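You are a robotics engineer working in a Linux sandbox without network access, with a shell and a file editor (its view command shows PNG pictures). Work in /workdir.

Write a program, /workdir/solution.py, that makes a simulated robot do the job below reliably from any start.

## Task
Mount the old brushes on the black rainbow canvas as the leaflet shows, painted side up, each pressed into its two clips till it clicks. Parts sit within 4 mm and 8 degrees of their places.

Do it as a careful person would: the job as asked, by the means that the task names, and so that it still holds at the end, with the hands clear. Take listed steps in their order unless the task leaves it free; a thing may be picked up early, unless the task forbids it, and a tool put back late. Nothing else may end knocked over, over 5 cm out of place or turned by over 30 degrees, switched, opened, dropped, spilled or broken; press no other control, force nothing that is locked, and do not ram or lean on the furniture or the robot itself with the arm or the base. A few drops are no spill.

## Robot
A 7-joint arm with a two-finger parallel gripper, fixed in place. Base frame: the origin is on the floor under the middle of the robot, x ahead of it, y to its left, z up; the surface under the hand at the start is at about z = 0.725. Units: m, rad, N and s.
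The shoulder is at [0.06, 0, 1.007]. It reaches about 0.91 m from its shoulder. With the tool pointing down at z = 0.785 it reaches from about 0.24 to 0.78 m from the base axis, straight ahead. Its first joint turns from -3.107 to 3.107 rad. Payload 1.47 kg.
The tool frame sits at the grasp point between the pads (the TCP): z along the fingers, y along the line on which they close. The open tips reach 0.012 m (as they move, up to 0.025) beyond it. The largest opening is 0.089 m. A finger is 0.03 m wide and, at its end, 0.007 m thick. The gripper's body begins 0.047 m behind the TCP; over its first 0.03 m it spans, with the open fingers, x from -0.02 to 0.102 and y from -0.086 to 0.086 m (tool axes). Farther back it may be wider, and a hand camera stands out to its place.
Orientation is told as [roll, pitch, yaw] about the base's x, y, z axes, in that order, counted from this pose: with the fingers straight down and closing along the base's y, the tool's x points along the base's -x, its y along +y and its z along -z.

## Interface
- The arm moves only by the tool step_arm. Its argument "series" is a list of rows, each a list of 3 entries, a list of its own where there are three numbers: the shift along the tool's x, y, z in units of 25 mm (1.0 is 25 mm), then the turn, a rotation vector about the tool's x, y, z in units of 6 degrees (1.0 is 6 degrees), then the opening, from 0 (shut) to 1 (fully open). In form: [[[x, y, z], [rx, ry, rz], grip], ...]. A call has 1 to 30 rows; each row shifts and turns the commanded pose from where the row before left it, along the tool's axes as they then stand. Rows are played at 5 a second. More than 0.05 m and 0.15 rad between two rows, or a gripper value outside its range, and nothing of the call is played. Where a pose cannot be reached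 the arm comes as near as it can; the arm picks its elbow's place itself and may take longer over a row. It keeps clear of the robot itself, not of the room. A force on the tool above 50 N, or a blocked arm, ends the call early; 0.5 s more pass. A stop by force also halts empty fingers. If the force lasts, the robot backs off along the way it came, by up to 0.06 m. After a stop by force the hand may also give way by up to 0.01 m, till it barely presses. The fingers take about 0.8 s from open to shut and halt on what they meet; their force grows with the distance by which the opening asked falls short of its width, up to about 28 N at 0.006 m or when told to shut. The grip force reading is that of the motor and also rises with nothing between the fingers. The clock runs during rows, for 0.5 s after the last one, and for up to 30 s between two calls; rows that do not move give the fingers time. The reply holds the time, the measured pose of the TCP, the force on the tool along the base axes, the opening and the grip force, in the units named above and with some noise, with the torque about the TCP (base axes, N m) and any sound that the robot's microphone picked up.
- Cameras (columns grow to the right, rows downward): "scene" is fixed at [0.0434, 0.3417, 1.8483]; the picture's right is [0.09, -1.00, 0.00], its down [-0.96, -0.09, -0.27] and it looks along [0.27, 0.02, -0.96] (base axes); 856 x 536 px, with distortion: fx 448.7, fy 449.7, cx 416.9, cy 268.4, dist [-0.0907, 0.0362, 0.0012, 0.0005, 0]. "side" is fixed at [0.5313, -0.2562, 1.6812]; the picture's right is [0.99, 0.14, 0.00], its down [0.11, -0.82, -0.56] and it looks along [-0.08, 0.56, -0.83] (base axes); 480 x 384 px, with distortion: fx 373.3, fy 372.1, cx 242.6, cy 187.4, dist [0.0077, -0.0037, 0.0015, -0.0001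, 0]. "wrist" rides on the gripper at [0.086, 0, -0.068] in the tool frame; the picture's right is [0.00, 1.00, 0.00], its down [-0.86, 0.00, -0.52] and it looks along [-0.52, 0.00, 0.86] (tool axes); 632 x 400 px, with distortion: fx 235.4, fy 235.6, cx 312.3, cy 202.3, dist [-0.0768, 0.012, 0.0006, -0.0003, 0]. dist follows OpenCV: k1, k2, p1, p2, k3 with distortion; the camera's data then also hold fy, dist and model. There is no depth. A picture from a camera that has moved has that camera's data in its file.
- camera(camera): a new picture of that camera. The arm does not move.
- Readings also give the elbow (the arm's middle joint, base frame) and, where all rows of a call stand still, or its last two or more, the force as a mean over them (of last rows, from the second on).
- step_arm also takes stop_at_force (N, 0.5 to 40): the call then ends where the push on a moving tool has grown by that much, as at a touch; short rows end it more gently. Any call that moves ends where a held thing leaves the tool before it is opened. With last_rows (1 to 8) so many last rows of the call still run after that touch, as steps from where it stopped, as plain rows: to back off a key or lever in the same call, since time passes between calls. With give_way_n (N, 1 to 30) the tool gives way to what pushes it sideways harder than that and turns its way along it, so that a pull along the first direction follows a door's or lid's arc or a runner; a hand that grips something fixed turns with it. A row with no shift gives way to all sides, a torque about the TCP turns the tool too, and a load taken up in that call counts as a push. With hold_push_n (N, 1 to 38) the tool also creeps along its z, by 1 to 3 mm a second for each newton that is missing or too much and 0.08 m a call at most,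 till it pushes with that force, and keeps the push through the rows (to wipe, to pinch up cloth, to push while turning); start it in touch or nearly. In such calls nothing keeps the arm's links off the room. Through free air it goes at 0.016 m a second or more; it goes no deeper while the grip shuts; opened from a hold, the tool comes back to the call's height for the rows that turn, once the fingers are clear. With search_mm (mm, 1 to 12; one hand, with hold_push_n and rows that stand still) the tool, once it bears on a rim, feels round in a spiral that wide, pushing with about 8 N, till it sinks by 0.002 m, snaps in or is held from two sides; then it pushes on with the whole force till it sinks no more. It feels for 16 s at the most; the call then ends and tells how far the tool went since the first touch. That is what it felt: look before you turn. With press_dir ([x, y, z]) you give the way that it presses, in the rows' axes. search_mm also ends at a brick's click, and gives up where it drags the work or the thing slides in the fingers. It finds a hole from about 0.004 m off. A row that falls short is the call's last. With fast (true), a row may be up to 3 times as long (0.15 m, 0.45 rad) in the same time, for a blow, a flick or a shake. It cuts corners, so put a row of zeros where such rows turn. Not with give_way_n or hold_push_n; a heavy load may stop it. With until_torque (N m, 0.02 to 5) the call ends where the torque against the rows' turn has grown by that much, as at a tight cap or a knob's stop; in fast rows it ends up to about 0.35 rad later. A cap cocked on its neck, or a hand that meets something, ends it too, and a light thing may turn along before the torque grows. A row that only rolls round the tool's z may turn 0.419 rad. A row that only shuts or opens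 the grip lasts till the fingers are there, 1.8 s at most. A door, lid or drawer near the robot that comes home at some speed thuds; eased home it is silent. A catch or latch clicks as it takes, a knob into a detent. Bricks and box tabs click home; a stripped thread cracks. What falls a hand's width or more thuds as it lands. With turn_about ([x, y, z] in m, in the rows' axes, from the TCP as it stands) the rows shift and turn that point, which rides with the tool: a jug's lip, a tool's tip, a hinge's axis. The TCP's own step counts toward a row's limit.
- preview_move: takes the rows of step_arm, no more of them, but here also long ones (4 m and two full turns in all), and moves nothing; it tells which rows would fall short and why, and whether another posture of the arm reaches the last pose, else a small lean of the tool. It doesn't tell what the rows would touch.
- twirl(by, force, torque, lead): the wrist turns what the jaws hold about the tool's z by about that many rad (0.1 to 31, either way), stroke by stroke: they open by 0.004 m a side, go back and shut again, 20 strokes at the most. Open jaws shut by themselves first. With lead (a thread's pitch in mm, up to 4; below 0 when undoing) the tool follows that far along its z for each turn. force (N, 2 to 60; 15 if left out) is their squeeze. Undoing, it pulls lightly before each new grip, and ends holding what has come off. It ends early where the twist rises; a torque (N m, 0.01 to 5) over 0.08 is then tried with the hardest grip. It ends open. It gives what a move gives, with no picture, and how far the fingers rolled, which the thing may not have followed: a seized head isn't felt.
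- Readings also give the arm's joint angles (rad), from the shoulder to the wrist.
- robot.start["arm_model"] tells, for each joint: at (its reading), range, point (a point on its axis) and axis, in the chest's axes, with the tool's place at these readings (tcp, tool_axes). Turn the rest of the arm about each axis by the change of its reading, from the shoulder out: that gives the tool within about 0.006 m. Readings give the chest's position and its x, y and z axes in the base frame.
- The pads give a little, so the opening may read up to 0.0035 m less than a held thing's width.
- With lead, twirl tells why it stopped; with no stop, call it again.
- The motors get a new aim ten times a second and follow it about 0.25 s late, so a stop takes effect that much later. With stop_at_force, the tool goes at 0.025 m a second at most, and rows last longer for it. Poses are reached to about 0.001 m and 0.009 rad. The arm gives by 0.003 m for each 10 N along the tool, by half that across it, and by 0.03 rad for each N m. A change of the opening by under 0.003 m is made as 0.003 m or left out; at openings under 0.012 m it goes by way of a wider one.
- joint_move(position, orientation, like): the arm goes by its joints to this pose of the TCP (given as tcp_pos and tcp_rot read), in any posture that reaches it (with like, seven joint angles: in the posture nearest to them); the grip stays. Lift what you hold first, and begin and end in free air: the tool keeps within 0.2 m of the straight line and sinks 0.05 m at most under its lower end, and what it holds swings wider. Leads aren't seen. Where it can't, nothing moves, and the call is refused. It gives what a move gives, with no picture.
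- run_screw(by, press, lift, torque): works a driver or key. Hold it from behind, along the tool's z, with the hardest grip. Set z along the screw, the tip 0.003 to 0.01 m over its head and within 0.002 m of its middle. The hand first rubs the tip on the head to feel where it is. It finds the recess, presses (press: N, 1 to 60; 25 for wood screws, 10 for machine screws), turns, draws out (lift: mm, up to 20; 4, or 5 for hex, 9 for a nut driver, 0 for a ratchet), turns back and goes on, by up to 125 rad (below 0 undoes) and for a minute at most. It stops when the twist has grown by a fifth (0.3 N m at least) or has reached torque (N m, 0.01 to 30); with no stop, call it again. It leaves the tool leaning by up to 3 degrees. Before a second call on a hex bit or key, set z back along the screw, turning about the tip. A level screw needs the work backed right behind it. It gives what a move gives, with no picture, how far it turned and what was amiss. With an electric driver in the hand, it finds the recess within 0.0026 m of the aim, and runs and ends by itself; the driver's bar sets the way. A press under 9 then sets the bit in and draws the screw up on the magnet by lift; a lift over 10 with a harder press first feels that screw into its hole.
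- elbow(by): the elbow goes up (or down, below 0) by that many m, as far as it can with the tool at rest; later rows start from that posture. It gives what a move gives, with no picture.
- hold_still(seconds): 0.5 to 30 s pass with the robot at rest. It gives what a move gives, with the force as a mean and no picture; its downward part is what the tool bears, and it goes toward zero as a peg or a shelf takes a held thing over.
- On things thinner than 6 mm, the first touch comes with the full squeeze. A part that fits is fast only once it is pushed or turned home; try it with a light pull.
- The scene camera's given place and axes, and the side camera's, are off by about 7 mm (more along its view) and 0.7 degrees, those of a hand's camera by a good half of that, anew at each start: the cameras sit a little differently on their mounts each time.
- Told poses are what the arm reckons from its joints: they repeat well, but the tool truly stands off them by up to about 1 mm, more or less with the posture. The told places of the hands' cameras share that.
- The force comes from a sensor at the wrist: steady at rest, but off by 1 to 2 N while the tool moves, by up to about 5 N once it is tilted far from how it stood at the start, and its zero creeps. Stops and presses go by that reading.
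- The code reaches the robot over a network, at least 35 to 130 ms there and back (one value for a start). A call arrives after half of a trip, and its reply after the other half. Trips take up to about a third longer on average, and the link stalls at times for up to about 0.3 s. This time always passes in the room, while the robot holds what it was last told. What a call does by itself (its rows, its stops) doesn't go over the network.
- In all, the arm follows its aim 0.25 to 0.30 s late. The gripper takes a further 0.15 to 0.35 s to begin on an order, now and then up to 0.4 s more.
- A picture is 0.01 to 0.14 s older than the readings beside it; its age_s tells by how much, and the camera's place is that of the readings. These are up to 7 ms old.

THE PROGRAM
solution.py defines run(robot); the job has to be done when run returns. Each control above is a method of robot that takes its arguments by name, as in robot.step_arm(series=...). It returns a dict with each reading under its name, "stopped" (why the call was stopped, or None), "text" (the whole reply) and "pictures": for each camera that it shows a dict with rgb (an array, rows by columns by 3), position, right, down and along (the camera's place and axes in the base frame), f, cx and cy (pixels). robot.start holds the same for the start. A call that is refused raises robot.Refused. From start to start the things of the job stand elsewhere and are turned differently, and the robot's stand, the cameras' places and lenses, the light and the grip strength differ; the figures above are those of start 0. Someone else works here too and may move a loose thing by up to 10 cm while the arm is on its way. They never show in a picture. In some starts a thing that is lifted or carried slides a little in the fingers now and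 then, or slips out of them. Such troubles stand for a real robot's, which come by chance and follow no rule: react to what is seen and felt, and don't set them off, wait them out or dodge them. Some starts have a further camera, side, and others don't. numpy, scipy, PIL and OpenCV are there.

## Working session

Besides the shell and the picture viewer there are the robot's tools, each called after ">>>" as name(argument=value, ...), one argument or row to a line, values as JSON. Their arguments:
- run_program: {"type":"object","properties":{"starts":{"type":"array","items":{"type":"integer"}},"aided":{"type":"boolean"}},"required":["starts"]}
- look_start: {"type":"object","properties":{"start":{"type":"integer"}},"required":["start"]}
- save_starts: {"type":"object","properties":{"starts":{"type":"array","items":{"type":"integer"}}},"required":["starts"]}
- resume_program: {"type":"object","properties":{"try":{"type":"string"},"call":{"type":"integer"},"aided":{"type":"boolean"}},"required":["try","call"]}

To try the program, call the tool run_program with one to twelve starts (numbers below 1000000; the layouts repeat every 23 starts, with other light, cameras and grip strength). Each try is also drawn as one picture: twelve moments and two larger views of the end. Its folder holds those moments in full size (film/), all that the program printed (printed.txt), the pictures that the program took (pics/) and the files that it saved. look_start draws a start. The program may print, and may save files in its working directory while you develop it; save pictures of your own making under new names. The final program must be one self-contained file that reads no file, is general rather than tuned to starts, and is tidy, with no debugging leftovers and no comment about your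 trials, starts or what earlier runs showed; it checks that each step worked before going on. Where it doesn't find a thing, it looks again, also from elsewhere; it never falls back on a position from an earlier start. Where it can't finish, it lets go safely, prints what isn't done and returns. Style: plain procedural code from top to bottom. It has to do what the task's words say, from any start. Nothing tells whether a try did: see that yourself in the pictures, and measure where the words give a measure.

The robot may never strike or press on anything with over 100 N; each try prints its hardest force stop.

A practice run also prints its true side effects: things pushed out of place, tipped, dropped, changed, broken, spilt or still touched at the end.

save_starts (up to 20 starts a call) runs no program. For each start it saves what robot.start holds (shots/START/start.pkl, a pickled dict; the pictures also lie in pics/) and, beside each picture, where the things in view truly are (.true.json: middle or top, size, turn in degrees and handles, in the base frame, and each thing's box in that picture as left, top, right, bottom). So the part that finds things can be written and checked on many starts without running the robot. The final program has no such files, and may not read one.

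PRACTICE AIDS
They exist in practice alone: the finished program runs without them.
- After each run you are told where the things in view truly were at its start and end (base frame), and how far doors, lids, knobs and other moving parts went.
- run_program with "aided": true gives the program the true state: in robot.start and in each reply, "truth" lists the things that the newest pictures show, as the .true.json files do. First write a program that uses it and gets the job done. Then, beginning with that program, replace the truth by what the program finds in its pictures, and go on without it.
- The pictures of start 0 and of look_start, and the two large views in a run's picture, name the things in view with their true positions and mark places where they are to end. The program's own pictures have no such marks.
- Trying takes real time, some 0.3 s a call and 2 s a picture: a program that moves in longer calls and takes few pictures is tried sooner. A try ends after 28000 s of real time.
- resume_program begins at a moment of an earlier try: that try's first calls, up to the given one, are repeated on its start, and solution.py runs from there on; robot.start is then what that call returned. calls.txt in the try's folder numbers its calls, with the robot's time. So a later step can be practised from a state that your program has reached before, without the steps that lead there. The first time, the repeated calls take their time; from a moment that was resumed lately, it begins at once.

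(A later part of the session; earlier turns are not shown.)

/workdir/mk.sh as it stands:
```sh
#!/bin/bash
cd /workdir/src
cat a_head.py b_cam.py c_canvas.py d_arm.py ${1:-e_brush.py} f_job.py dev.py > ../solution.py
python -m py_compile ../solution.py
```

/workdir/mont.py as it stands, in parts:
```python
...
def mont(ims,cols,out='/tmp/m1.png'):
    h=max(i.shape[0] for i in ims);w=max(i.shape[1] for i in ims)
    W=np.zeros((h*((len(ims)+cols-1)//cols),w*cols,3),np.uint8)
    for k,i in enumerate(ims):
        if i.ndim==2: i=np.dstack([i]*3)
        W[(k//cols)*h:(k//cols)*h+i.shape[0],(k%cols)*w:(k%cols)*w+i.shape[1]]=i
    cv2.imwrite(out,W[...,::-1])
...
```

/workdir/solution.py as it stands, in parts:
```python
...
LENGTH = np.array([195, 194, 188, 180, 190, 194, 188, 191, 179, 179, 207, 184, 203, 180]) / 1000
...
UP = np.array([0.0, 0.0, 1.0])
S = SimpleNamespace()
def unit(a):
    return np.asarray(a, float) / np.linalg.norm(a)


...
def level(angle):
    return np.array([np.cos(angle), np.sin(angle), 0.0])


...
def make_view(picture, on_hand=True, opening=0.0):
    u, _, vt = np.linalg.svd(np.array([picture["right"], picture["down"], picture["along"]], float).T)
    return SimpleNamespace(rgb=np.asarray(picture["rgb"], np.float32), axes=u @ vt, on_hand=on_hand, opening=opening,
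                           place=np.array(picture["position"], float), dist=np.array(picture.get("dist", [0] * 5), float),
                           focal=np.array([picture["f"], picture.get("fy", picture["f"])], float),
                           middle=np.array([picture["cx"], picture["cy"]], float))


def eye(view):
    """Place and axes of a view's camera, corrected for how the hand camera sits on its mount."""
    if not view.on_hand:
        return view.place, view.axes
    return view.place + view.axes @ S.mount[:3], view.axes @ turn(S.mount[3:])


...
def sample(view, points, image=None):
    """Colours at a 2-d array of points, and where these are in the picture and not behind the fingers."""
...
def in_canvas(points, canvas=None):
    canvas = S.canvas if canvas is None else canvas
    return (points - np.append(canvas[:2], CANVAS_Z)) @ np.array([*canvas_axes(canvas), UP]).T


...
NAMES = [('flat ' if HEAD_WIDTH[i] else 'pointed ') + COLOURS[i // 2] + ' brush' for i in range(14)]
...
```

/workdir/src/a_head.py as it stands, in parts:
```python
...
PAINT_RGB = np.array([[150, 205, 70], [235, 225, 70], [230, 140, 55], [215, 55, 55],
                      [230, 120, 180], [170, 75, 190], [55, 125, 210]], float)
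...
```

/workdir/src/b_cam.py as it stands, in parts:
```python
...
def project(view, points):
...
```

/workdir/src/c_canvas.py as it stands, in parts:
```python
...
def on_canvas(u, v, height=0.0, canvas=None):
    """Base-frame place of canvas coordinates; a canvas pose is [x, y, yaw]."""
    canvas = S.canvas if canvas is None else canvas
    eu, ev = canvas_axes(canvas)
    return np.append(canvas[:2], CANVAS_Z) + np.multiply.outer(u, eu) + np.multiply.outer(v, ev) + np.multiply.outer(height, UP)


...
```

```bash
cd /workdir; cat src/f_job.py; cat lane.sh fin.py mont.py truth.py
```

```text
# ---------------------------------------------------------------- getting to know the table

# Camera places for looking over the table: u, v, height, heading and lean in degrees.
SURVEY = [(-0.10, -0.02, 0.23, 75, 0), (-0.38, -0.03, 0.32, 15, 10), (-0.37, 0.11, 0.32, 0, 28),
          (0.37, 0.11, 0.32, 0, 28), (0.38, -0.03, 0.32, -15, 10), (0.10, -0.02, 0.23, -75, 0)]
OVERVIEW = (0.0, 0.03, 0.37, 0, 13)


def begin(robot):
    """Draws the arm in and brings it into its plain posture, elbow up and wrist unwound."""
    start = robot.start
    S.robot, S.mount, S.held, S.opening = robot, np.zeros(6), None, 0.016
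    S.model = {key: np.array(start["arm_model"][key], float) for key in ("at", "point", "axis", "tcp", "tool_axes")}
    S.model["axis"] /= np.linalg.norm(S.model["axis"], axis=1, keepdims=True)
    S.chest = np.array(start["chest position"], float)
    S.shoulder = S.chest + S.model["point"][1]
    note(start)
    S.aim = (S.place, S.axes)
    inward = S.shoulder * [1, 1, 0] + 0.38 * level(outward(S.place)) + 1.08 * UP
    play([(S.place + t * (inward - S.place), S.axes) for t in np.linspace(0, 1, 11)[1:]])
    heading, unwind = heading_and_lean(S.axes)[0], S.joints[6]
    play([(inward, tool_axes(heading + t * unwind)) for t in np.linspace(0, 1, 23)[1:]])
    note(robot.elbow(by=0.3))


def find_canvas():
    """Finds the canvas and the leaflet, learns how the hand camera sits, and looks over the table."""
    S.leaflet = np.array([10.0, 0, 0])
    views = [make_view(picture, False) for name, picture in S.robot.start["pictures"].items() if name != "wrist"]
    first = outward(S.place)
    for swing in (0, -0.6, 0.6):
        heading = np.clip(first + swing, -0.9, 1.4)
        move(S.shoulder * [1, 1, 0] + 0.36 * level(heading) + 1.09 * UP, tool_axes(heading, 0.3 * level(heading)))
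        guesses = sorted((spot_canvas(view) for view in views + [look()]), key=lambda guess: -guess[1])
        for guess, match in guesses[:2]:
            ahead = in_canvas(S.shoulder, guess)
            if match < 0.6 or not (-0.7 < ahead[1] < -0.2 and abs(ahead[0]) < 0.4):
                continue
            S.room = guess
            overview = look_from(*OVERVIEW)
            S.canvas, match = spot_canvas(overview)
            S.canvas, share = fit_canvas([overview], S.canvas, [0.024, 0.016, 0.01])
            if match > 0.7 and np.linalg.norm(S.canvas[:2] - guess[:2]) < 0.15:
                S.room, S.leaflet = S.canvas, np.append(on_canvas(0, 0.15)[:2], S.canvas[2])
                S.survey = [overview] + [look_from(*spot) for spot in SURVEY]
                S.canvas, share = fit_canvas(S.survey, S.canvas, [0.022, 0.016, 0.01, 0.006, 0.003, 0.003], True)
                leaflet, contrast = spot_leaflet(S.survey)
                DBG('canvas', S.canvas, share, S.mount * 1000, 'leaflet', in_canvas(np.append(leaflet[:2], 0)), np.degrees(leaflet[2] - S.canvas[2]), contrast)
                if share > 0.6:
                    S.room, S.leaflet = S.canvas, leaflet if contrast > 0.3 else S.leaflet
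                    return True
                S.mount = np.zeros(6)
        views = [make_view(S.robot.camera(camera="scene")["pictures"]["scene"], False)]
    return False


# ---------------------------------------------------------------- taking a brush

def middle_offset(lane):
    """Distance from a seated brush's handle tip to the point midway between its clips."""
    return PEG_V[lane] - TIP_TO_PEG - CLIP_V[lane] + CLIP_GAP / 2


def grip_pose(brush, grip, depth=0.0045):
    """Tool pose for a grip; the camera is over the handle, and the fingers end depth beyond the brush's axis."""
    point = brush.tip - brush.axis * grip.offset
    heading = bearing(brush.axis)
    axes = tool_axes(heading, np.arcsin(brush.axis[2]) * level(heading)) @ turn([grip.roll, 0, 0]) @ turn([0, grip.pitch, 0])
    wound = winding(point, axes)
    axes = axes @ turn([0, 0, wound - np.clip(wound, -2.96, 2.96)])
    return point - (FINGER_END - depth + 0.012 * abs(np.sin(grip.pitch))) * axes[:, 2], axes


def lowest_finger(place, axes, opening):
    return place[2] + FINGER_END * axes[2, 2] - 0.015 * abs(axes[2, 0]) - (opening / 2 + 0.007) * abs(axes[2, 1])


def plan_grip(brush, lane, tried):
    """The most upright grip that the arm can take with room to spare, and that fits between the lane's clips."""
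    options = []
    for shift, cost in ((0, 0), (0.008, 2), (-0.008, 2), (0.05, 14), (-0.05, 12)):
        for pitch in (0, 6, -6, 12, -12, 18, 24):
            for roll in np.arange(-30, 31, 3):
                repeats = sum(abs(shift - old) < 0.02 for old in tried) + sum(shift == old for old in tried)
                options.append((cost + 5 * repeats + 0.35 * abs(pitch) + 0.4 * abs(roll) + 0.03 * roll ** 2, shift, pitch, roll))
    best = (np.inf, None)
    for cost, shift, pitch, roll in sorted(options):
        if cost >= best[0]:
            break
        grip = SimpleNamespace(shift=shift, offset=middle_offset(lane) + shift, pitch=np.radians(pitch), roll=np.radians(roll))
        place, axes = grip_pose(brush, grip)
        gap = pose_gap(place, axes)
        if gap > 0:
            gap = min(gap, pose_gap(place - 0.05 * axes[:, 2], axes))
            cost += 1200 * max(0.02 - gap, 0)
            if gap > 0 and cost < best[0] and pose_gap(*lane_pose(lane, grip)) > 0:
                best = (cost, grip)
    return best[1]


def lane_brush(lane, height=SEAT_HEIGHT + 0.001):
    return SimpleNamespace(tip=on_canvas(LANE_U[lane], PEG_V[lane] - TIP_TO_PEG - 0.0008, height), axis=canvas_axes()[1])


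def lane_pose(lane, grip):
    return grip_pose(lane_brush(lane), SimpleNamespace(offset=grip.offset, pitch=grip.pitch, roll=0.0))


def look_near(brush, place, axes, aside, above):
    """A picture of a brush from near its grip pose, from the first place with room for the hand."""
    inward = -np.sign(axes[:, 1] @ level(outward(place)))
    ahead = (brush.tip - place) @ axes[:, 0] - CAMERA_AT[0] + 0.004
    for forth in (ahead, ahead - 0.015, ahead - 0.03, ahead - 0.05):
        for side in (inward * aside, -inward * aside):
            spot = place + axes @ [forth, side, -above]
            spot[2] = max(spot[2], place[2] + above * 0.9)
            if pose_gap(spot, axes) > 0.015 and abs(winding(spot, axes)) < 3.05 and abs(winding(spot, axes) - winding(place, axes)) < 1:
                travel(spot, axes)
                return look()
    travel(place - above * axes[:, 2], axes)
    return look()


def take(brush, lane, tried):
    """Looks at a brush closely, grips it and lifts it. Gives the grip, or None."""
    grip = plan_grip(brush, lane, tried)
    if grip is None:
        return None
    S.opening = 0.021
    TAG('side', lane)
    views = [look_near(brush, *grip_pose(brush, grip), 0.10, 0.075)]
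    brush = see_brush(views, lane, brush)
    grip = brush and plan_grip(brush, lane, tried)
    if grip is None:
        return None
    TAG('hover', lane)
    views.append(look_near(brush, *grip_pose(brush, grip), 0.0, 0.05))
    brush = see_brush(views, lane, brush)
    grip = brush and plan_grip(brush, lane, tried)
    if grip is None:
        return None
    tried.append(grip.shift)
    place, axes = grip_pose(brush, grip)
    DBG('grip', grip, 'gap', pose_gap(place, axes))
    if not travel(place - 0.035 * axes[:, 2], axes):
        return None
    touched = feel_down(place, axes)
    depth = (S.place - brush.tip + brush.axis * grip.offset) @ axes[:, 2] + FINGER_END
    DBG('down', touched, 'depth', depth * 1000, 'low', (lowest_finger(S.place, S.axes, S.opening) - TABLE_Z) * 1000, 'err', (S.place - place) @ axes * 1000, S.force, S.joints)
    if depth < 0.002 and lowest_finger(S.place, S.axes, S.opening) > TABLE_Z + 0.002:
        rise(0.05)
        return None
    set_opening(0.0)
    ends = (np.array([brush.tip, brush.tip - brush.axis * LENGTH[lane]]) - S.place) @ S.axes
    S.held = ends * [1, 0, 1]
    grip.width = S.width
    TAG('shut', lane)
    look()
    rise(CARRY_Z - brush.tip[2] + brush.axis[2] * grip.offset)
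    DBG('held', grip.width, S.width, S.held * 1000)
    if S.width < 0.005:
        S.held = None
        return None
    return grip


# ---------------------------------------------------------------- mounting a brush

def hold_pose(brush, roll):
    """Tool pose that puts the held brush where the given one lies."""
    along = unit(S.held[0] - S.held[1])
    axes = tool_axes(bearing(brush.axis)) @ turn([roll, 0, 0]) @ turn([0, np.arctan2(along[2], along[0]), 0])
    return brush.tip - axes @ S.held[0], axes


def check_canvas(view, lane):
    """Follows the canvas in a new picture."""
    canvas, share = fit_canvas([view], S.canvas, [0.005, 0.003], free_lanes=range(lane, 14))
    DBG('track', (canvas - S.canvas) * 1000, share)
    if share > 0.55:
        S.canvas = canvas
    return share > 0.55


def lay(lane, grip):
    """Lays the held brush on the lips of its clips and lets go."""
    roll = np.clip(grip.roll / 2, -0.14, 0.14)
    place, axes = hold_pose(lane_brush(lane), roll)
    _, ahead = canvas_axes()
    tipped = max(0.0, 0.14 - grip.pitch)
    spot = place + 0.05 * UP + (0.105 - (place + axes @ CAMERA_AT - on_canvas(0, 0)) @ ahead) * ahead
    travel(spot, axes @ turn([0, tipped, 0]))
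    TAG('carry', lane)
    view = look()
    if not check_canvas(view, lane):
        S.canvas = TRUE_CANVAS()
    if S.width < 0.005:
        S.held = None
        return False
    place, axes = hold_pose(lane_brush(lane), roll)
    move(place - 0.02 * axes[:, 2], axes, 0.02)
    touched = feel_down(place, axes, 0.008)
    DBG('laid', touched, (S.place - place) @ axes * 1000, S.force, S.width, S.joints)
    set_opening(max(S.width, 0.012) + 0.0045)
    S.held = None
    rise(0.035)
    return True


def look_at_lane(lane):
    axes = tool_axes(S.canvas[2] + np.pi / 2)
    views = []
    for side in (-1, 1):
        travel(on_canvas(LANE_U[lane] + side * 0.125, PEG_V[lane] - 0.005, 0.135) - axes @ CAMERA_AT, axes)
        TAG('lane', lane)
        views.append(look())
    return views


def press(lane):
    """Presses the brush down between its clips with the shut fingertips till it clicks."""
    axes = tool_axes(S.canvas[2] + np.pi / 2)
    top = on_canvas(LANE_U[lane], CLIP_V[lane] - CLIP_GAP / 2, SEAT_HEIGHT + 0.001 + RADIUS + FINGER_END)
    S.opening = 0.0
    travel(top + 0.02 * UP, axes)
    play(poses_between(S.aim, (top + 0.002 * UP, axes), 0.006) + [(top + 0.002 * UP, axes)] * 2)
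    rest, aim, clicked, push = S.force, top + 0.002 * UP, False, np.zeros(3)
    while not clicked and push[2] < 41 and aim[2] > top[2] - 0.034:
        down = 0.005 if push[2] < 2 else 0.0025
        aim = aim - down * UP - 0.46 * min(down, max(top[2] - aim[2] + down, 0)) * level(outward(top)) + 0.0001 * push * [1, 1, 0]
        if not play([(aim, axes)], in_touch=True):
            break
        push, clicked = S.force - rest, "snap" in S.sounds or "click" in S.sounds
        DBG('  press', (aim - top) * 1000, (S.place - top) * 1000, push, S.sounds)
    play(poses_between(S.aim, (top + 0.002 * UP, axes), 0.008) + [(top + 0.03 * UP, axes)])
    return clicked or "snap" in S.sounds


def mount(lane):
    tried = []
    for attempt in range(3):
        brush = find_brush(lane)
        grip = brush and take(brush, lane, tried)
        if grip and lay(lane, grip):
            look_at_lane(lane)
            return press(lane)
    return False


def run(robot):
    begin(robot)
    DBG('begin', S.joints)
    if not find_canvas():
        print("Not done: the canvas was not found.")
        return
    for lane in range(14):
        done = mount(lane)
        DBG('LANE', lane, done)
    TAG('end', -1)
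    look_from(*OVERVIEW)
#!/bin/bash
# lane.sh dir lane
if [ $2 = 0 ]; then awk '/canvas/{f=1} f{print} /LANE 0/{exit}' $1/dbg.txt; else awk "/LANE $(($2-1)) /{f=1;next} f{print} /LANE $2 /{exit}" $1/dbg.txt; fi | grep -v "  press" | grep -v "\['heard: snap'\]" | sed -e 's/: the force on the tool changed.*\] \[/ [/' -e 's/\(\.[0-9]\{3\}\)[0-9]*/\1/g' | cut -c1-190
import sys,pickle,numpy as np
from solution import *
for d in sys.argv[1:]:
    L=pickle.load(open(d+'/log.pkl','rb'));K=L[-1]['known'];t=K['black rainbow canvas'];c=np.array([*t['centre'][:2],np.radians(t['yaw'])])
    for i,n in enumerate(NAMES):
        b=K[n];print(i,((in_canvas(np.array(b['centre']),c)-[LANE_U[i],PEG_V[i]-TIP_TO_PEG-LENGTH[i]/2,SEAT_HEIGHT])*1000).round(1),b['tilt'],b['foot_top_z'],end=' | ')
    print()
import sys,pickle,cv2,numpy as np
def mont(ims,cols,out='/tmp/m1.png'):
    h=max(i.shape[0] for i in ims);w=max(i.shape[1] for i in ims)
    W=np.zeros((h*((len(ims)+cols-1)//cols),w*cols,3),np.uint8)
    for k,i in enumerate(ims):
        if i.ndim==2: i=np.dstack([i]*3)
        W[(k//cols)*h:(k//cols)*h+i.shape[0],(k%cols)*w:(k%cols)*w+i.shape[1]]=i
    cv2.imwrite(out,W[...,::-1])
def up(i,s): return cv2.resize(np.ascontiguousarray(i),None,fx=s,fy=s,interpolation=cv2.INTER_CUBIC)
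def gam(i,g=0.5): return (255*(i/255.)**g).astype(np.uint8)
import json,glob,numpy as np
def things(s):
    seen={}
    for f in sorted(glob.glob(f'/workdir/shots/{s}/pics/*.true.json')):
        for t in json.load(open(f))['things']:
            seen[t['name']+str(t['centre'])]=t
    return list(seen.values())
```

```bash
cd /workdir; ls runs/011_start9 runs/009_start23; cat > v7.py <<'EOF'
import sys,pickle,numpy as np
from mont import *
L=pickle.load(open(sys.argv[1]+'/log.pkl','rb'))
sel=[e for e in L if e['tag'][0]==sys.argv[2] and (len(sys.argv)<4 or e['tag'][1] in map(int,sys.argv[3].split(',')))]
print(len(L),len(sel),[e['tag'] for e in sel])
mont([e['pic']['rgb'] for e in sel][:9],3)
EOF
python v7.py runs/011_start9 survey
```

```text
runs/009_start23:
calls.txt
film
film.png
log.pkl
pics
printed.txt
solution.py

runs/011_start9:
calls.txt
dbg.txt
film
film.png
log.pkl
pics
printed.txt
solution.py
96 8 [('survey', -1), ('survey', -1), ('survey', -1), ('survey', -1), ('survey', -1), ('survey', -1), ('survey', -1), ('survey', -1)]
```

View /tmp/m1.png

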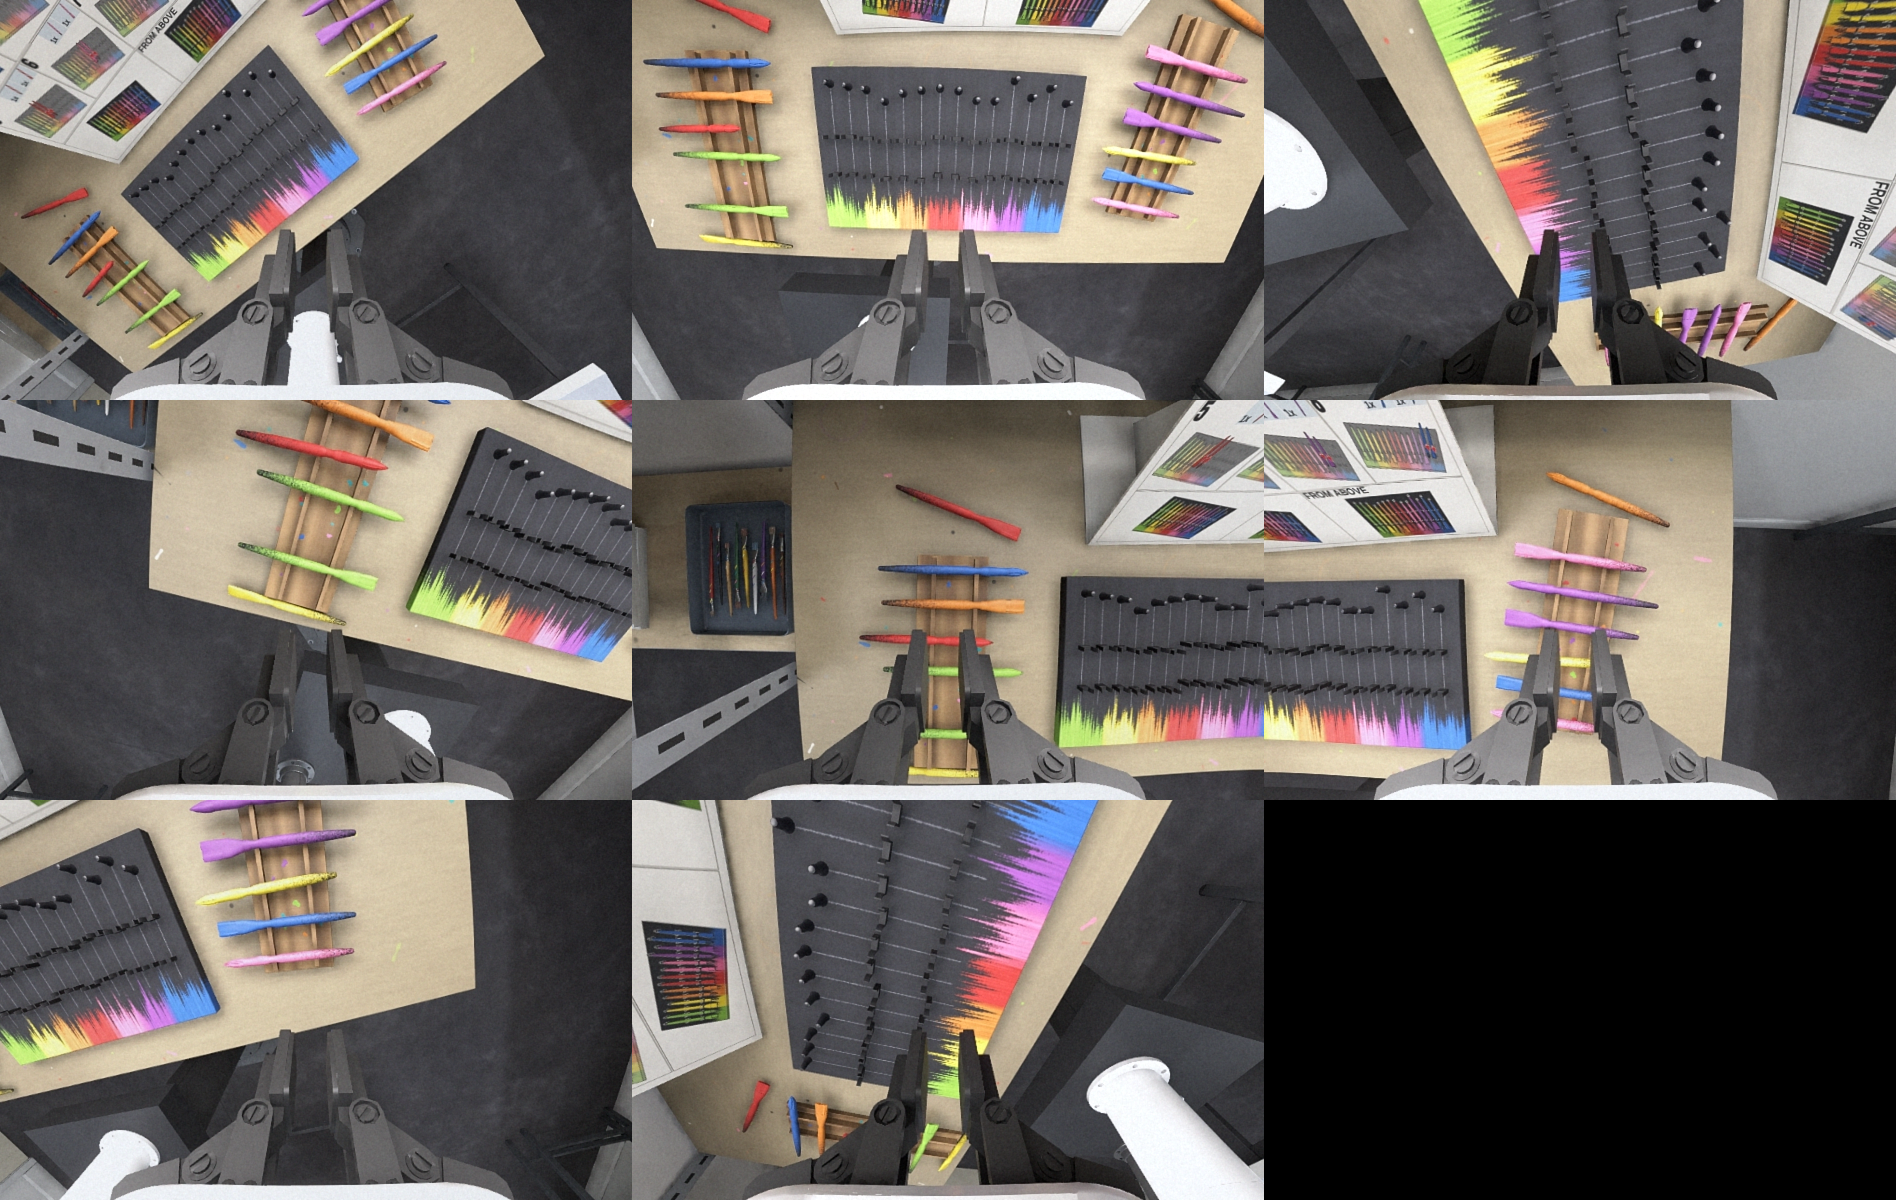

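```bash
cd /workdir; cat > v7.py <<'EOF'
import sys,pickle,numpy as np
from mont import *
L=pickle.load(open(sys.argv[1]+'/log.pkl','rb'))
sel=[e for e in L if e['tag'][0] in sys.argv[2].split(',') and (len(sys.argv)<4 or e['tag'][1] in map(int,sys.argv[3].split(',')))]
print(len(L),len(sel),[e['tag'] for e in sel])
mont([e['pic']['rgb'] for e in sel][:9],3)
EOF
python v7.py runs/011_start8 side,hover,shut 2,3,5
```

```text
97 9 [('side', 2), ('hover', 2), ('shut', 2), ('side', 3), ('hover', 3), ('shut', 3), ('side', 5), ('hover', 5), ('shut', 5)]
```

View /tmp/m1.png

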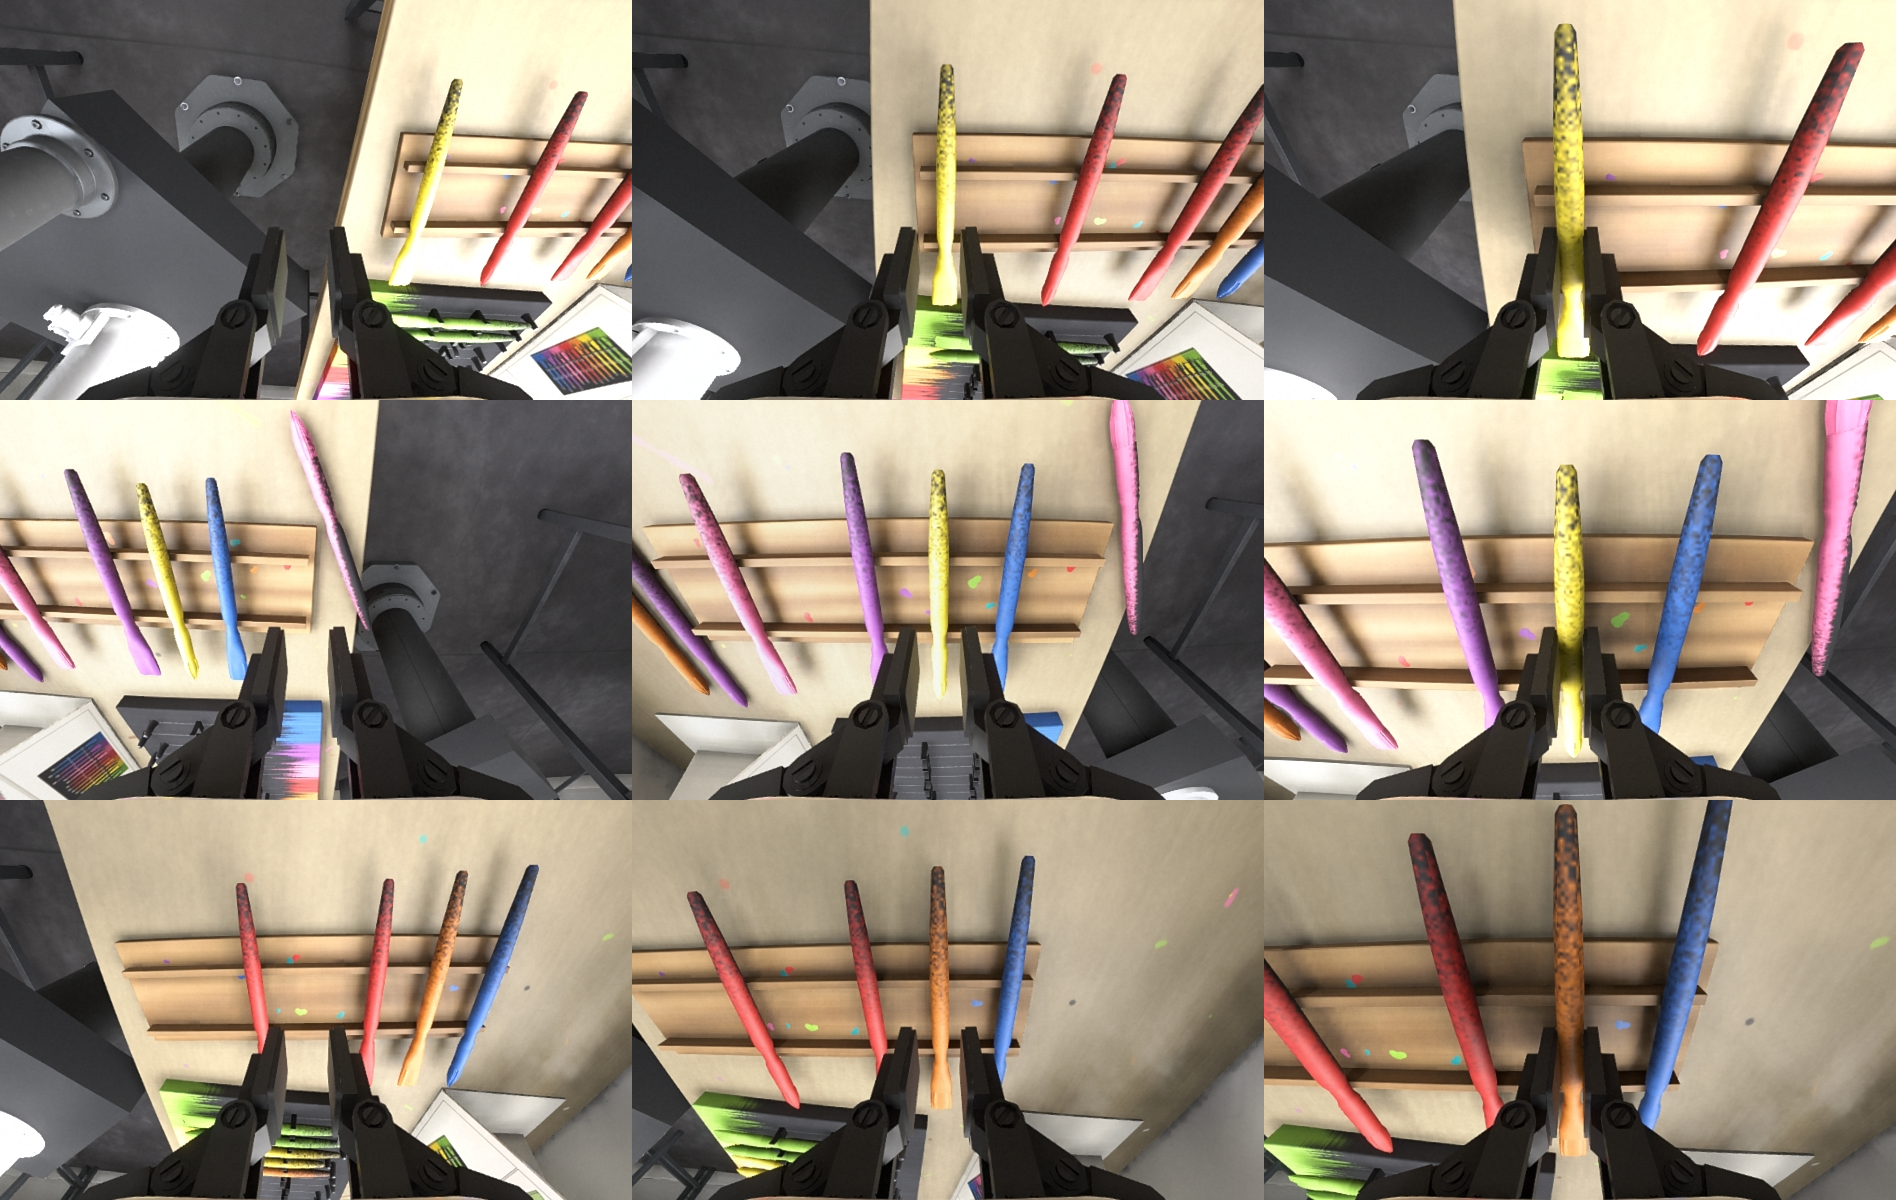

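```bash
cd /workdir; cat > dat.py <<'EOF'
import sys,pickle,glob,numpy as np,cv2
from solution import *
import solution as M
from mont import *
def load(d):
    L=pickle.load(open(d+'/log.pkl','rb'))
    S.mount=L[-1]['mount']
    for e in L: e['view']=make_view(e['pic'],e['cam']=='wrist',e['width'])
    t=L[0]['known'].get('black rainbow canvas')
    if t: S.room=S.canvas=np.array([*t['centre'][:2],np.radians(t['yaw'])])
    return L
def tbrush(e,lane):
    t=e['known'][NAMES[lane]]; c=np.array(t['centre']); h=level(np.radians(t['yaw'])+np.pi/2)
    if lane==12 and t['tilt'] in range(80,100): h=level(np.radians(t['yaw'])+np.pi)
    rise_=max(t['foot_top_z'][1]-t['foot_top_z'][0]-0.012,0)/LENGTH[lane] if t['tilt']<20 else abs(c[2]-0.731)*2/LENGTH[lane]*(c[2]<0.746)
    def far(p):
        u,v,_=in_canvas(p,S.room); return np.hypot(abs(u)-0.35,v-np.clip(v,-0.1,0.08))
    sign=1 if far(c+h*0.09)<far(c-h*0.09) else -1
    h=unit(h+sign*rise_*UP)
    return SimpleNamespace(tip=c+h*LENGTH[lane]/2,axis=h,tilt=t['tilt'])
def strip(view,b,s,t):
    p=b.tip-np.outer(s,b.axis)
    n=np.cross(b.axis,eye(view)[0]-b.tip); n=unit(n)
    return sample(view,p[:,None]+t[None,:,None]*n)
RUNS=sorted(glob.glob('runs/01[01]_*'))
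EOF
cat > v8.py <<'EOF'
from dat import *
ims=[]
for d in sys.argv[1:]:
    L=load(d)
    for lane in range(14):
        e=[e for e in L if e['tag']==('side',lane)][0]
        b=tbrush(e,lane)
        rgb,seen=strip(e['view'],b,np.arange(-0.012,0.222,0.0005),np.arange(-0.016,0.0161,0.0005))
        rgb[~seen]*=0.5
        rgb[24,:8]=[255,0,0];rgb[24+int(LENGTH[lane]/0.0005),:8]=[255,0,0];rgb[:8,32]=[255,0,0]
        ims.append(rgb.clip(0,255).astype(np.uint8))
mont(ims,28)
EOF
python v8.py runs/011_start8 runs/011_start9 runs/011_start20 runs/011_start16
```

```text
(no output)
```

View /tmp/m1.png

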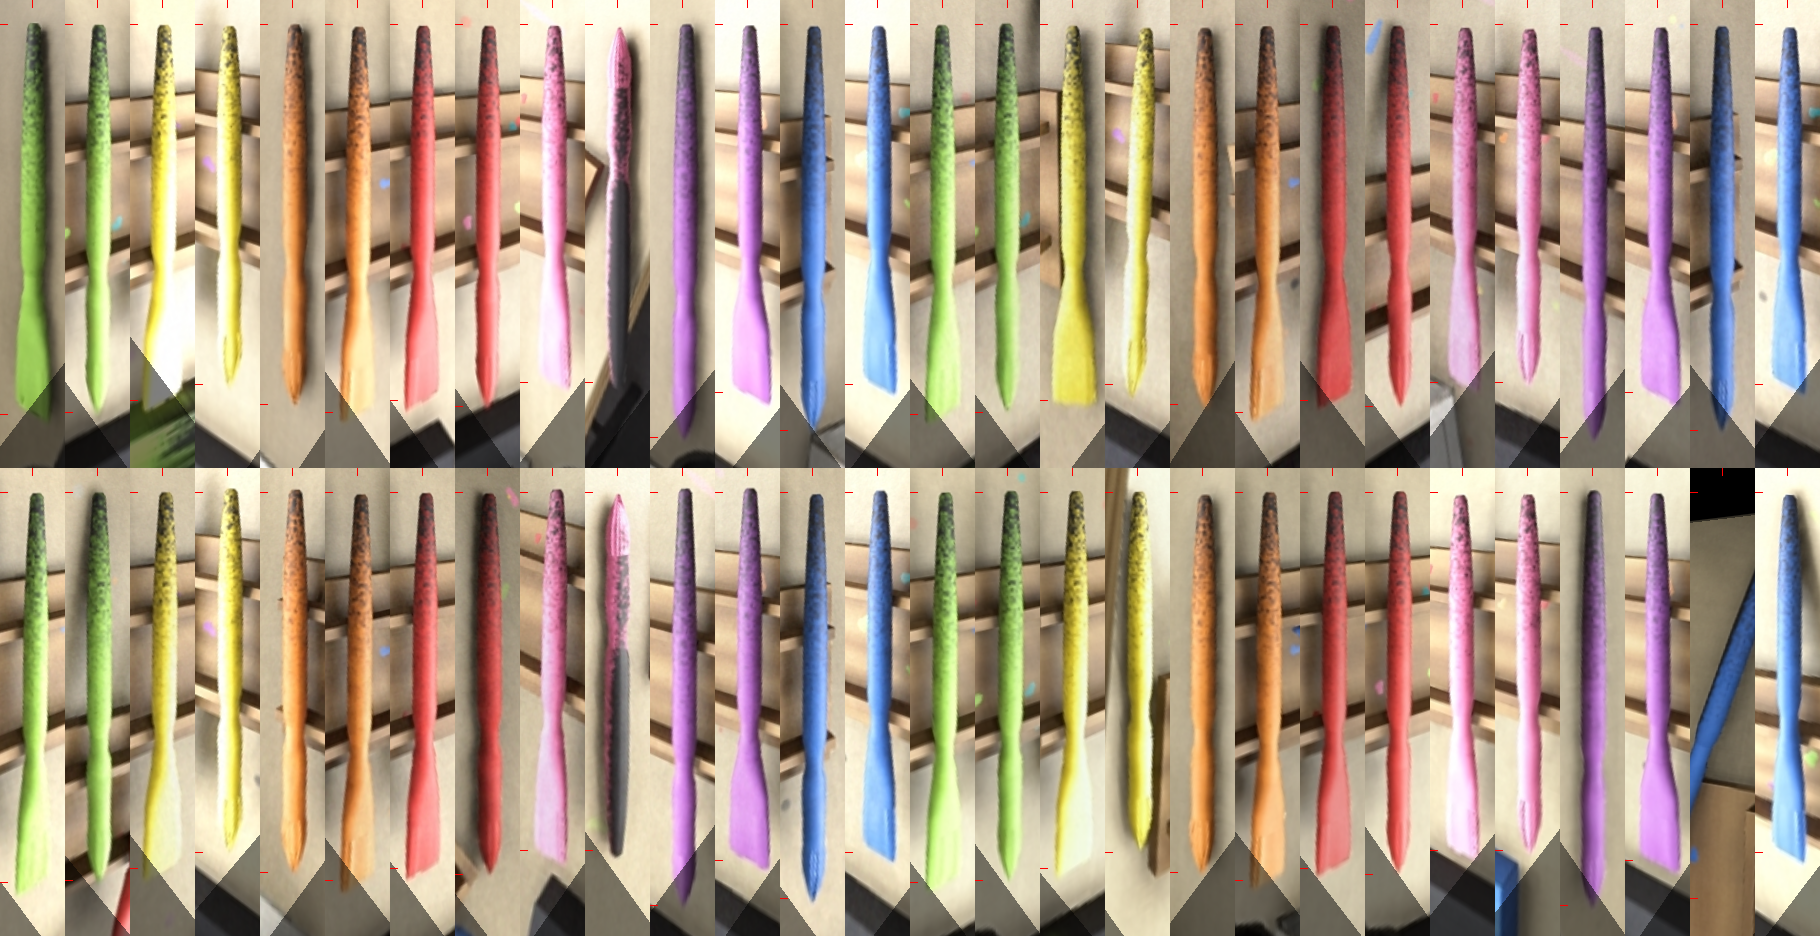

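```bash
cd /workdir; cat > v9.py <<'EOF'
from dat import *
ims=[]
def ch(rgb):
    l=np.log(rgb+20); return np.stack([l[...,0]-l[...,1],(l[...,0]+l[...,1])/2-l[...,2]],-1)
for d in RUNS:
    L=load(d);im=np.zeros((460,460,3),np.uint8)+30
    cv2.line(im,(200,0),(200,460),(70,70,70));cv2.line(im,(0,280),(460,280),(70,70,70))
    def plot(rgb,col):
        c=ch(rgb).reshape(-1,2);x=(200+c[:,0]*180).astype(int).clip(0,459);y=(280-c[:,1]*180).astype(int).clip(0,459);im[y,x]=col
    for tag in('side','hover'):
      for lane in range(14):
        e=[e for e in L if e['tag']==(tag,lane)][0]
        b=tbrush(e,lane)
        if b.tilt>20: continue
        rgb,seen=strip(e['view'],b,np.arange(0.04,LENGTH[lane]-0.02,0.001),np.array([-0.002,0,0.002]))
        plot(rgb[seen],PAINT_RGB[lane//2])
        rgb,seen=strip(e['view'],b,np.arange(0.0,0.11,0.001),np.array([-0.012,-0.009,0.009,0.012]))
        plot(rgb[seen],(255,255,255))
    cv2.putText(im,d[5:],(5,15),0,0.5,(255,255,255));ims.append(im)
mont(ims[:8],4)
EOF
python v9.py
```

```text
(no output)
```

View /tmp/m1.png

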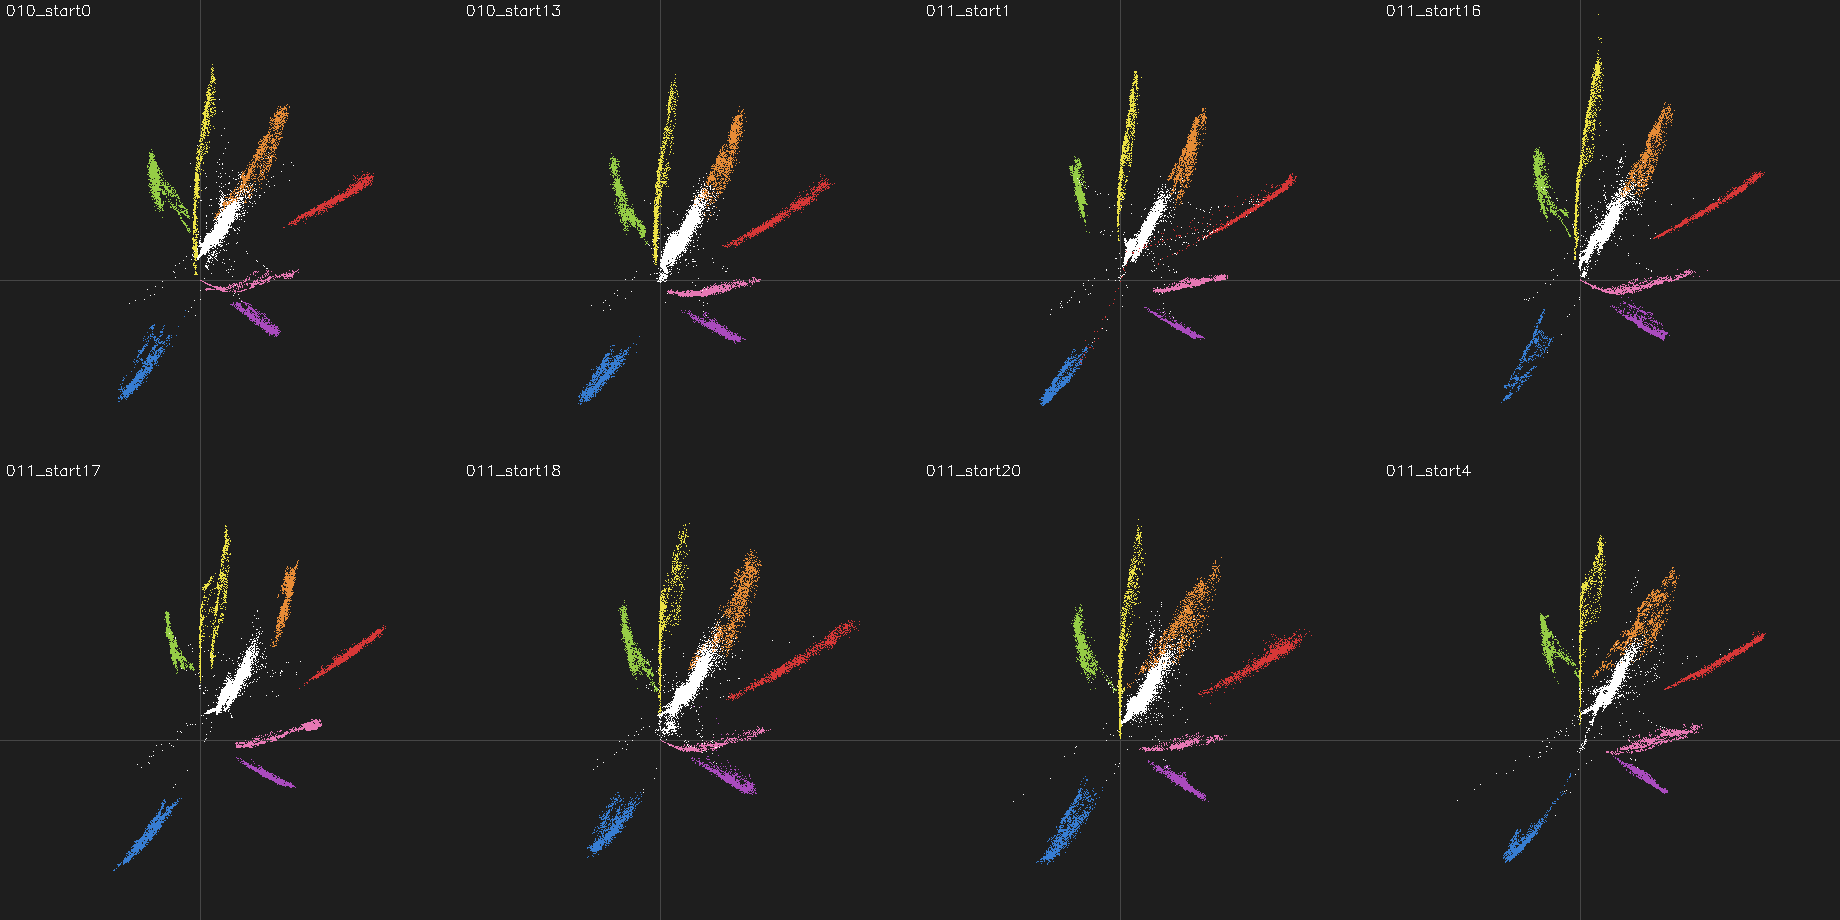

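```bash
cd /workdir; cat > src/e_brush.py <<'EOF'
# ---------------------------------------------------------------- seeing brushes

# Stretches in log-chroma (red over green, yellow over blue), pale to full: the seven paints, table and wood, grey.
TINTS = np.array([[[-0.15, 0.35], [-0.27, 0.7]], [[0.0, 0.36], [0.09, 1.2]], [[0.29, 0.6], [0.48, 0.98]],
                  [[0.45, 0.25], [1.0, 0.6]], [[0.17, -0.06], [0.55, 0.05]], [[0.2, -0.18], [0.45, -0.33]],
                  [[-0.17, -0.28], [-0.47, -0.7]], [[0.02, 0.1], [0.23, 0.42]], [[0.0, 0.0], [0.02, 0.1]]], np.float32)


def chroma(rgb):
    log = np.log(rgb + 20)
    return np.stack([log[..., 0] - log[..., 1], (log[..., 0] + log[..., 1]) / 2 - log[..., 2]], -1)


def paint_map(view, colour):
    """Two-channel picture: how surely a pixel shows that paint, and its log brightness."""
    rgb = cv2.GaussianBlur(view.rgb, (0, 0), 0.6)
    tint, gaps = chroma(rgb) - S.cast, []
    for pale, full in TINTS:
        along = np.clip((tint - pale) @ (full - pale) / ((full - pale) @ (full - pale)), 0, 1)
        off = tint - pale - along[..., None] * (full - pale)
        gaps.append(np.hypot(off[..., 0], off[..., 1]))
    own = gaps.pop(colour)
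    return np.dstack([np.clip(0.5 + (np.min(gaps, 0) - own) / 0.25, 0, 1), np.log(rgb.mean(-1) + 10)]).astype(np.float32)
EOF
cat > v10.py <<'EOF'
from dat import *
s=np.arange(-0.01,0.215,0.001);t=np.arange(-0.016,0.0161,0.00025)
W={k:[] for k in range(14)}
for d in RUNS:
    L=load(d)
    rgb,seen=sample(L[1]['view'],on_canvas(*np.meshgrid(np.linspace(-0.18,0.18,40),np.linspace(0.04,0.07,5))))
    S.cast=np.median(chroma(rgb)[seen],0).astype(np.float32);print(d,S.cast)
    S.cast*=0
    for lane in range(14):
        e=[e for e in L if e['tag']==('hover',lane)][0]
        b=tbrush(e,lane)
        if b.tilt>3: continue
        v=e['view'];v.opening=0.03;m=paint_map(v,lane//2)
        p=b.tip-np.outer(s,b.axis);n=unit(np.cross(b.axis,UP))
        v.on_hand=True
        px=project(v,p[:,None]+t[None,:,None]*n).astype(np.float32)
        W[lane].append((cv2.remap(m[...,0],px[...,0],px[...,1],1)).sum(1)*0.25/2)
for k in range(14):
    w=np.median(W[k],0);n=int(round(LENGTH[k]*1000))+10
    print(k,int(LENGTH[k]*1000),'tip',w[[11,15,20,30,40,50,60,70,90]].round(1),'from head',w[n-np.array([90,80,75,70,65,60,55,50,45,40,30,20,15,10,5,2,0,-2])].round(1))
EOF
./mk.sh; python v10.py
```

```text
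runs/010_start0 [-0.03  -0.013]
runs/010_start13 [-0.025 -0.069]
runs/011_start1 [-0.023 -0.059]
runs/011_start16 [-0.014 -0.041]
runs/011_start17 [ 0.045 -0.001]
runs/011_start18 [ 0.023 -0.007]
runs/011_start20 [-0.002 -0.037]
runs/011_start4 [ 0.028 -0.013]
runs/011_start8 [ 0.    -0.047]
runs/011_start9 [-0.    -0.061]
0 195 tip [1.6 1.5 0.7 2.  4.3 5.3 5.2 5.9 5.8] from head [5.9 6.2 5.7 4.4 4.3 5.5 6.1 6.4 7.2 7.9 8.9 9.4 9.6 9.8 9.8 9.4 7.3 3.1]
1 194 tip [1.2 1.3 2.4 3.2 4.9 4.9 5.5 5.9 5.7] from head [5.4 5.7 4.2 3.8 4.5 5.6 5.6 5.5 5.1 4.6 4.7 5.  4.5 3.5 2.5 1.6 0.6 0.1]
2 188 tip [2.1 2.7 2.8 3.9 5.4 5.8 6.3 6.6 6.8] from head [ 6.4  6.8  7.1  5.2  5.8  6.9  7.7  7.6  8.6  9.5  9.2  9.7  9.8 10.3 10.7 10.6 10.8  7.9]
3 180 tip [2.1 3.3 3.6 5.1 5.9 6.4 6.5 6.3 6.1] from head [6.3 5.9 5.3 4.6 5.2 5.3 5.1 4.9 4.2 4.  3.9 3.8 3.3 2.9 2.4 1.6 0.7 0.2]
4 190 tip [0.  0.  0.  1.1 4.1 5.  5.2 5.9 6.3] from head [6.3 6.1 5.2 4.8 4.9 5.8 6.3 6.1 5.7 5.4 5.5 5.7 5.4 4.6 2.8 1.  0.  0. ]
5 194 tip [0.  0.  0.  0.1 2.1 5.1 4.9 6.6 6.2] from head [ 6.2 11.4 12.   4.7  4.9  5.1  5.7  5.9  6.4  6.6  6.4  6.   6.1  5.9  6.2  5.   1.6  0. ]
6 188 tip [1.3 2.2 2.1 3.2 5.  5.5 6.3 6.4 6.5] from head [ 6.4  7.3  7.1  5.4  5.3  5.7  6.5  7.   7.8  8.4  9.4  9.7 10.  10.  10.1  9.9  8.9  2.7]
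7 191 tip [1.8 2.5 2.1 3.7 5.2 5.6 6.3 6.4 6.5] from head [6.7 6.8 5.3 5.2 5.3 6.3 6.6 6.4 6.  5.8 5.7 5.9 5.6 4.6 3.4 2.3 1.1 0. ]
8 179 tip [0.2 3.3 3.8 4.7 5.1 5.6 6.1 6.1 6. ] from head [6.1 6.  5.9 4.8 4.9 5.6 6.7 7.3 7.7 8.4 9.1 8.8 9.2 9.1 8.7 8.3 7.8 2.4]
9 179 tip [0.5 3.1 3.6 4.8 5.4 6.  6.  6.  5.9] from head [5.9 6.1 5.3 4.3 4.8 5.7 6.1 5.7 5.2 4.7 4.8 5.7 5.5 4.8 3.7 2.3 1.  0.6]
10 207 tip [0.2 0.9 0.6 0.8 1.6 4.1 4.5 5.  5.5] from head [5.7 5.5 4.6 4.2 4.5 5.4 5.9 5.7 5.4 5.1 5.1 5.2 4.9 3.8 2.3 0.8 0.1 0. ]
11 184 tip [0.1 1.3 1.5 3.3 4.5 4.8 5.6 5.5 5.5] from head [ 5.4  6.   5.7  4.1  3.9  4.6  5.5  6.2  7.3  8.5  9.6 10.  10.4 10.6 10.5 10.1  6.2  0.3]
12 203 tip [0.3 2.  0.5 2.3 4.2 5.  5.3 5.8 6. ] from head [6.1 6.1 5.  4.7 5.1 6.  6.4 6.3 5.9 5.7 5.6 5.9 5.5 4.5 3.  1.6 0.2 0. ]
13 180 tip [0.  2.9 3.2 4.3 5.  7.1 6.2 5.9 6. ] from head [6.  6.6 6.5 4.9 4.5 5.2 6.2 6.6 7.3 8.  8.8 9.5 9.7 9.7 9.7 9.3 8.2 1.9]
```

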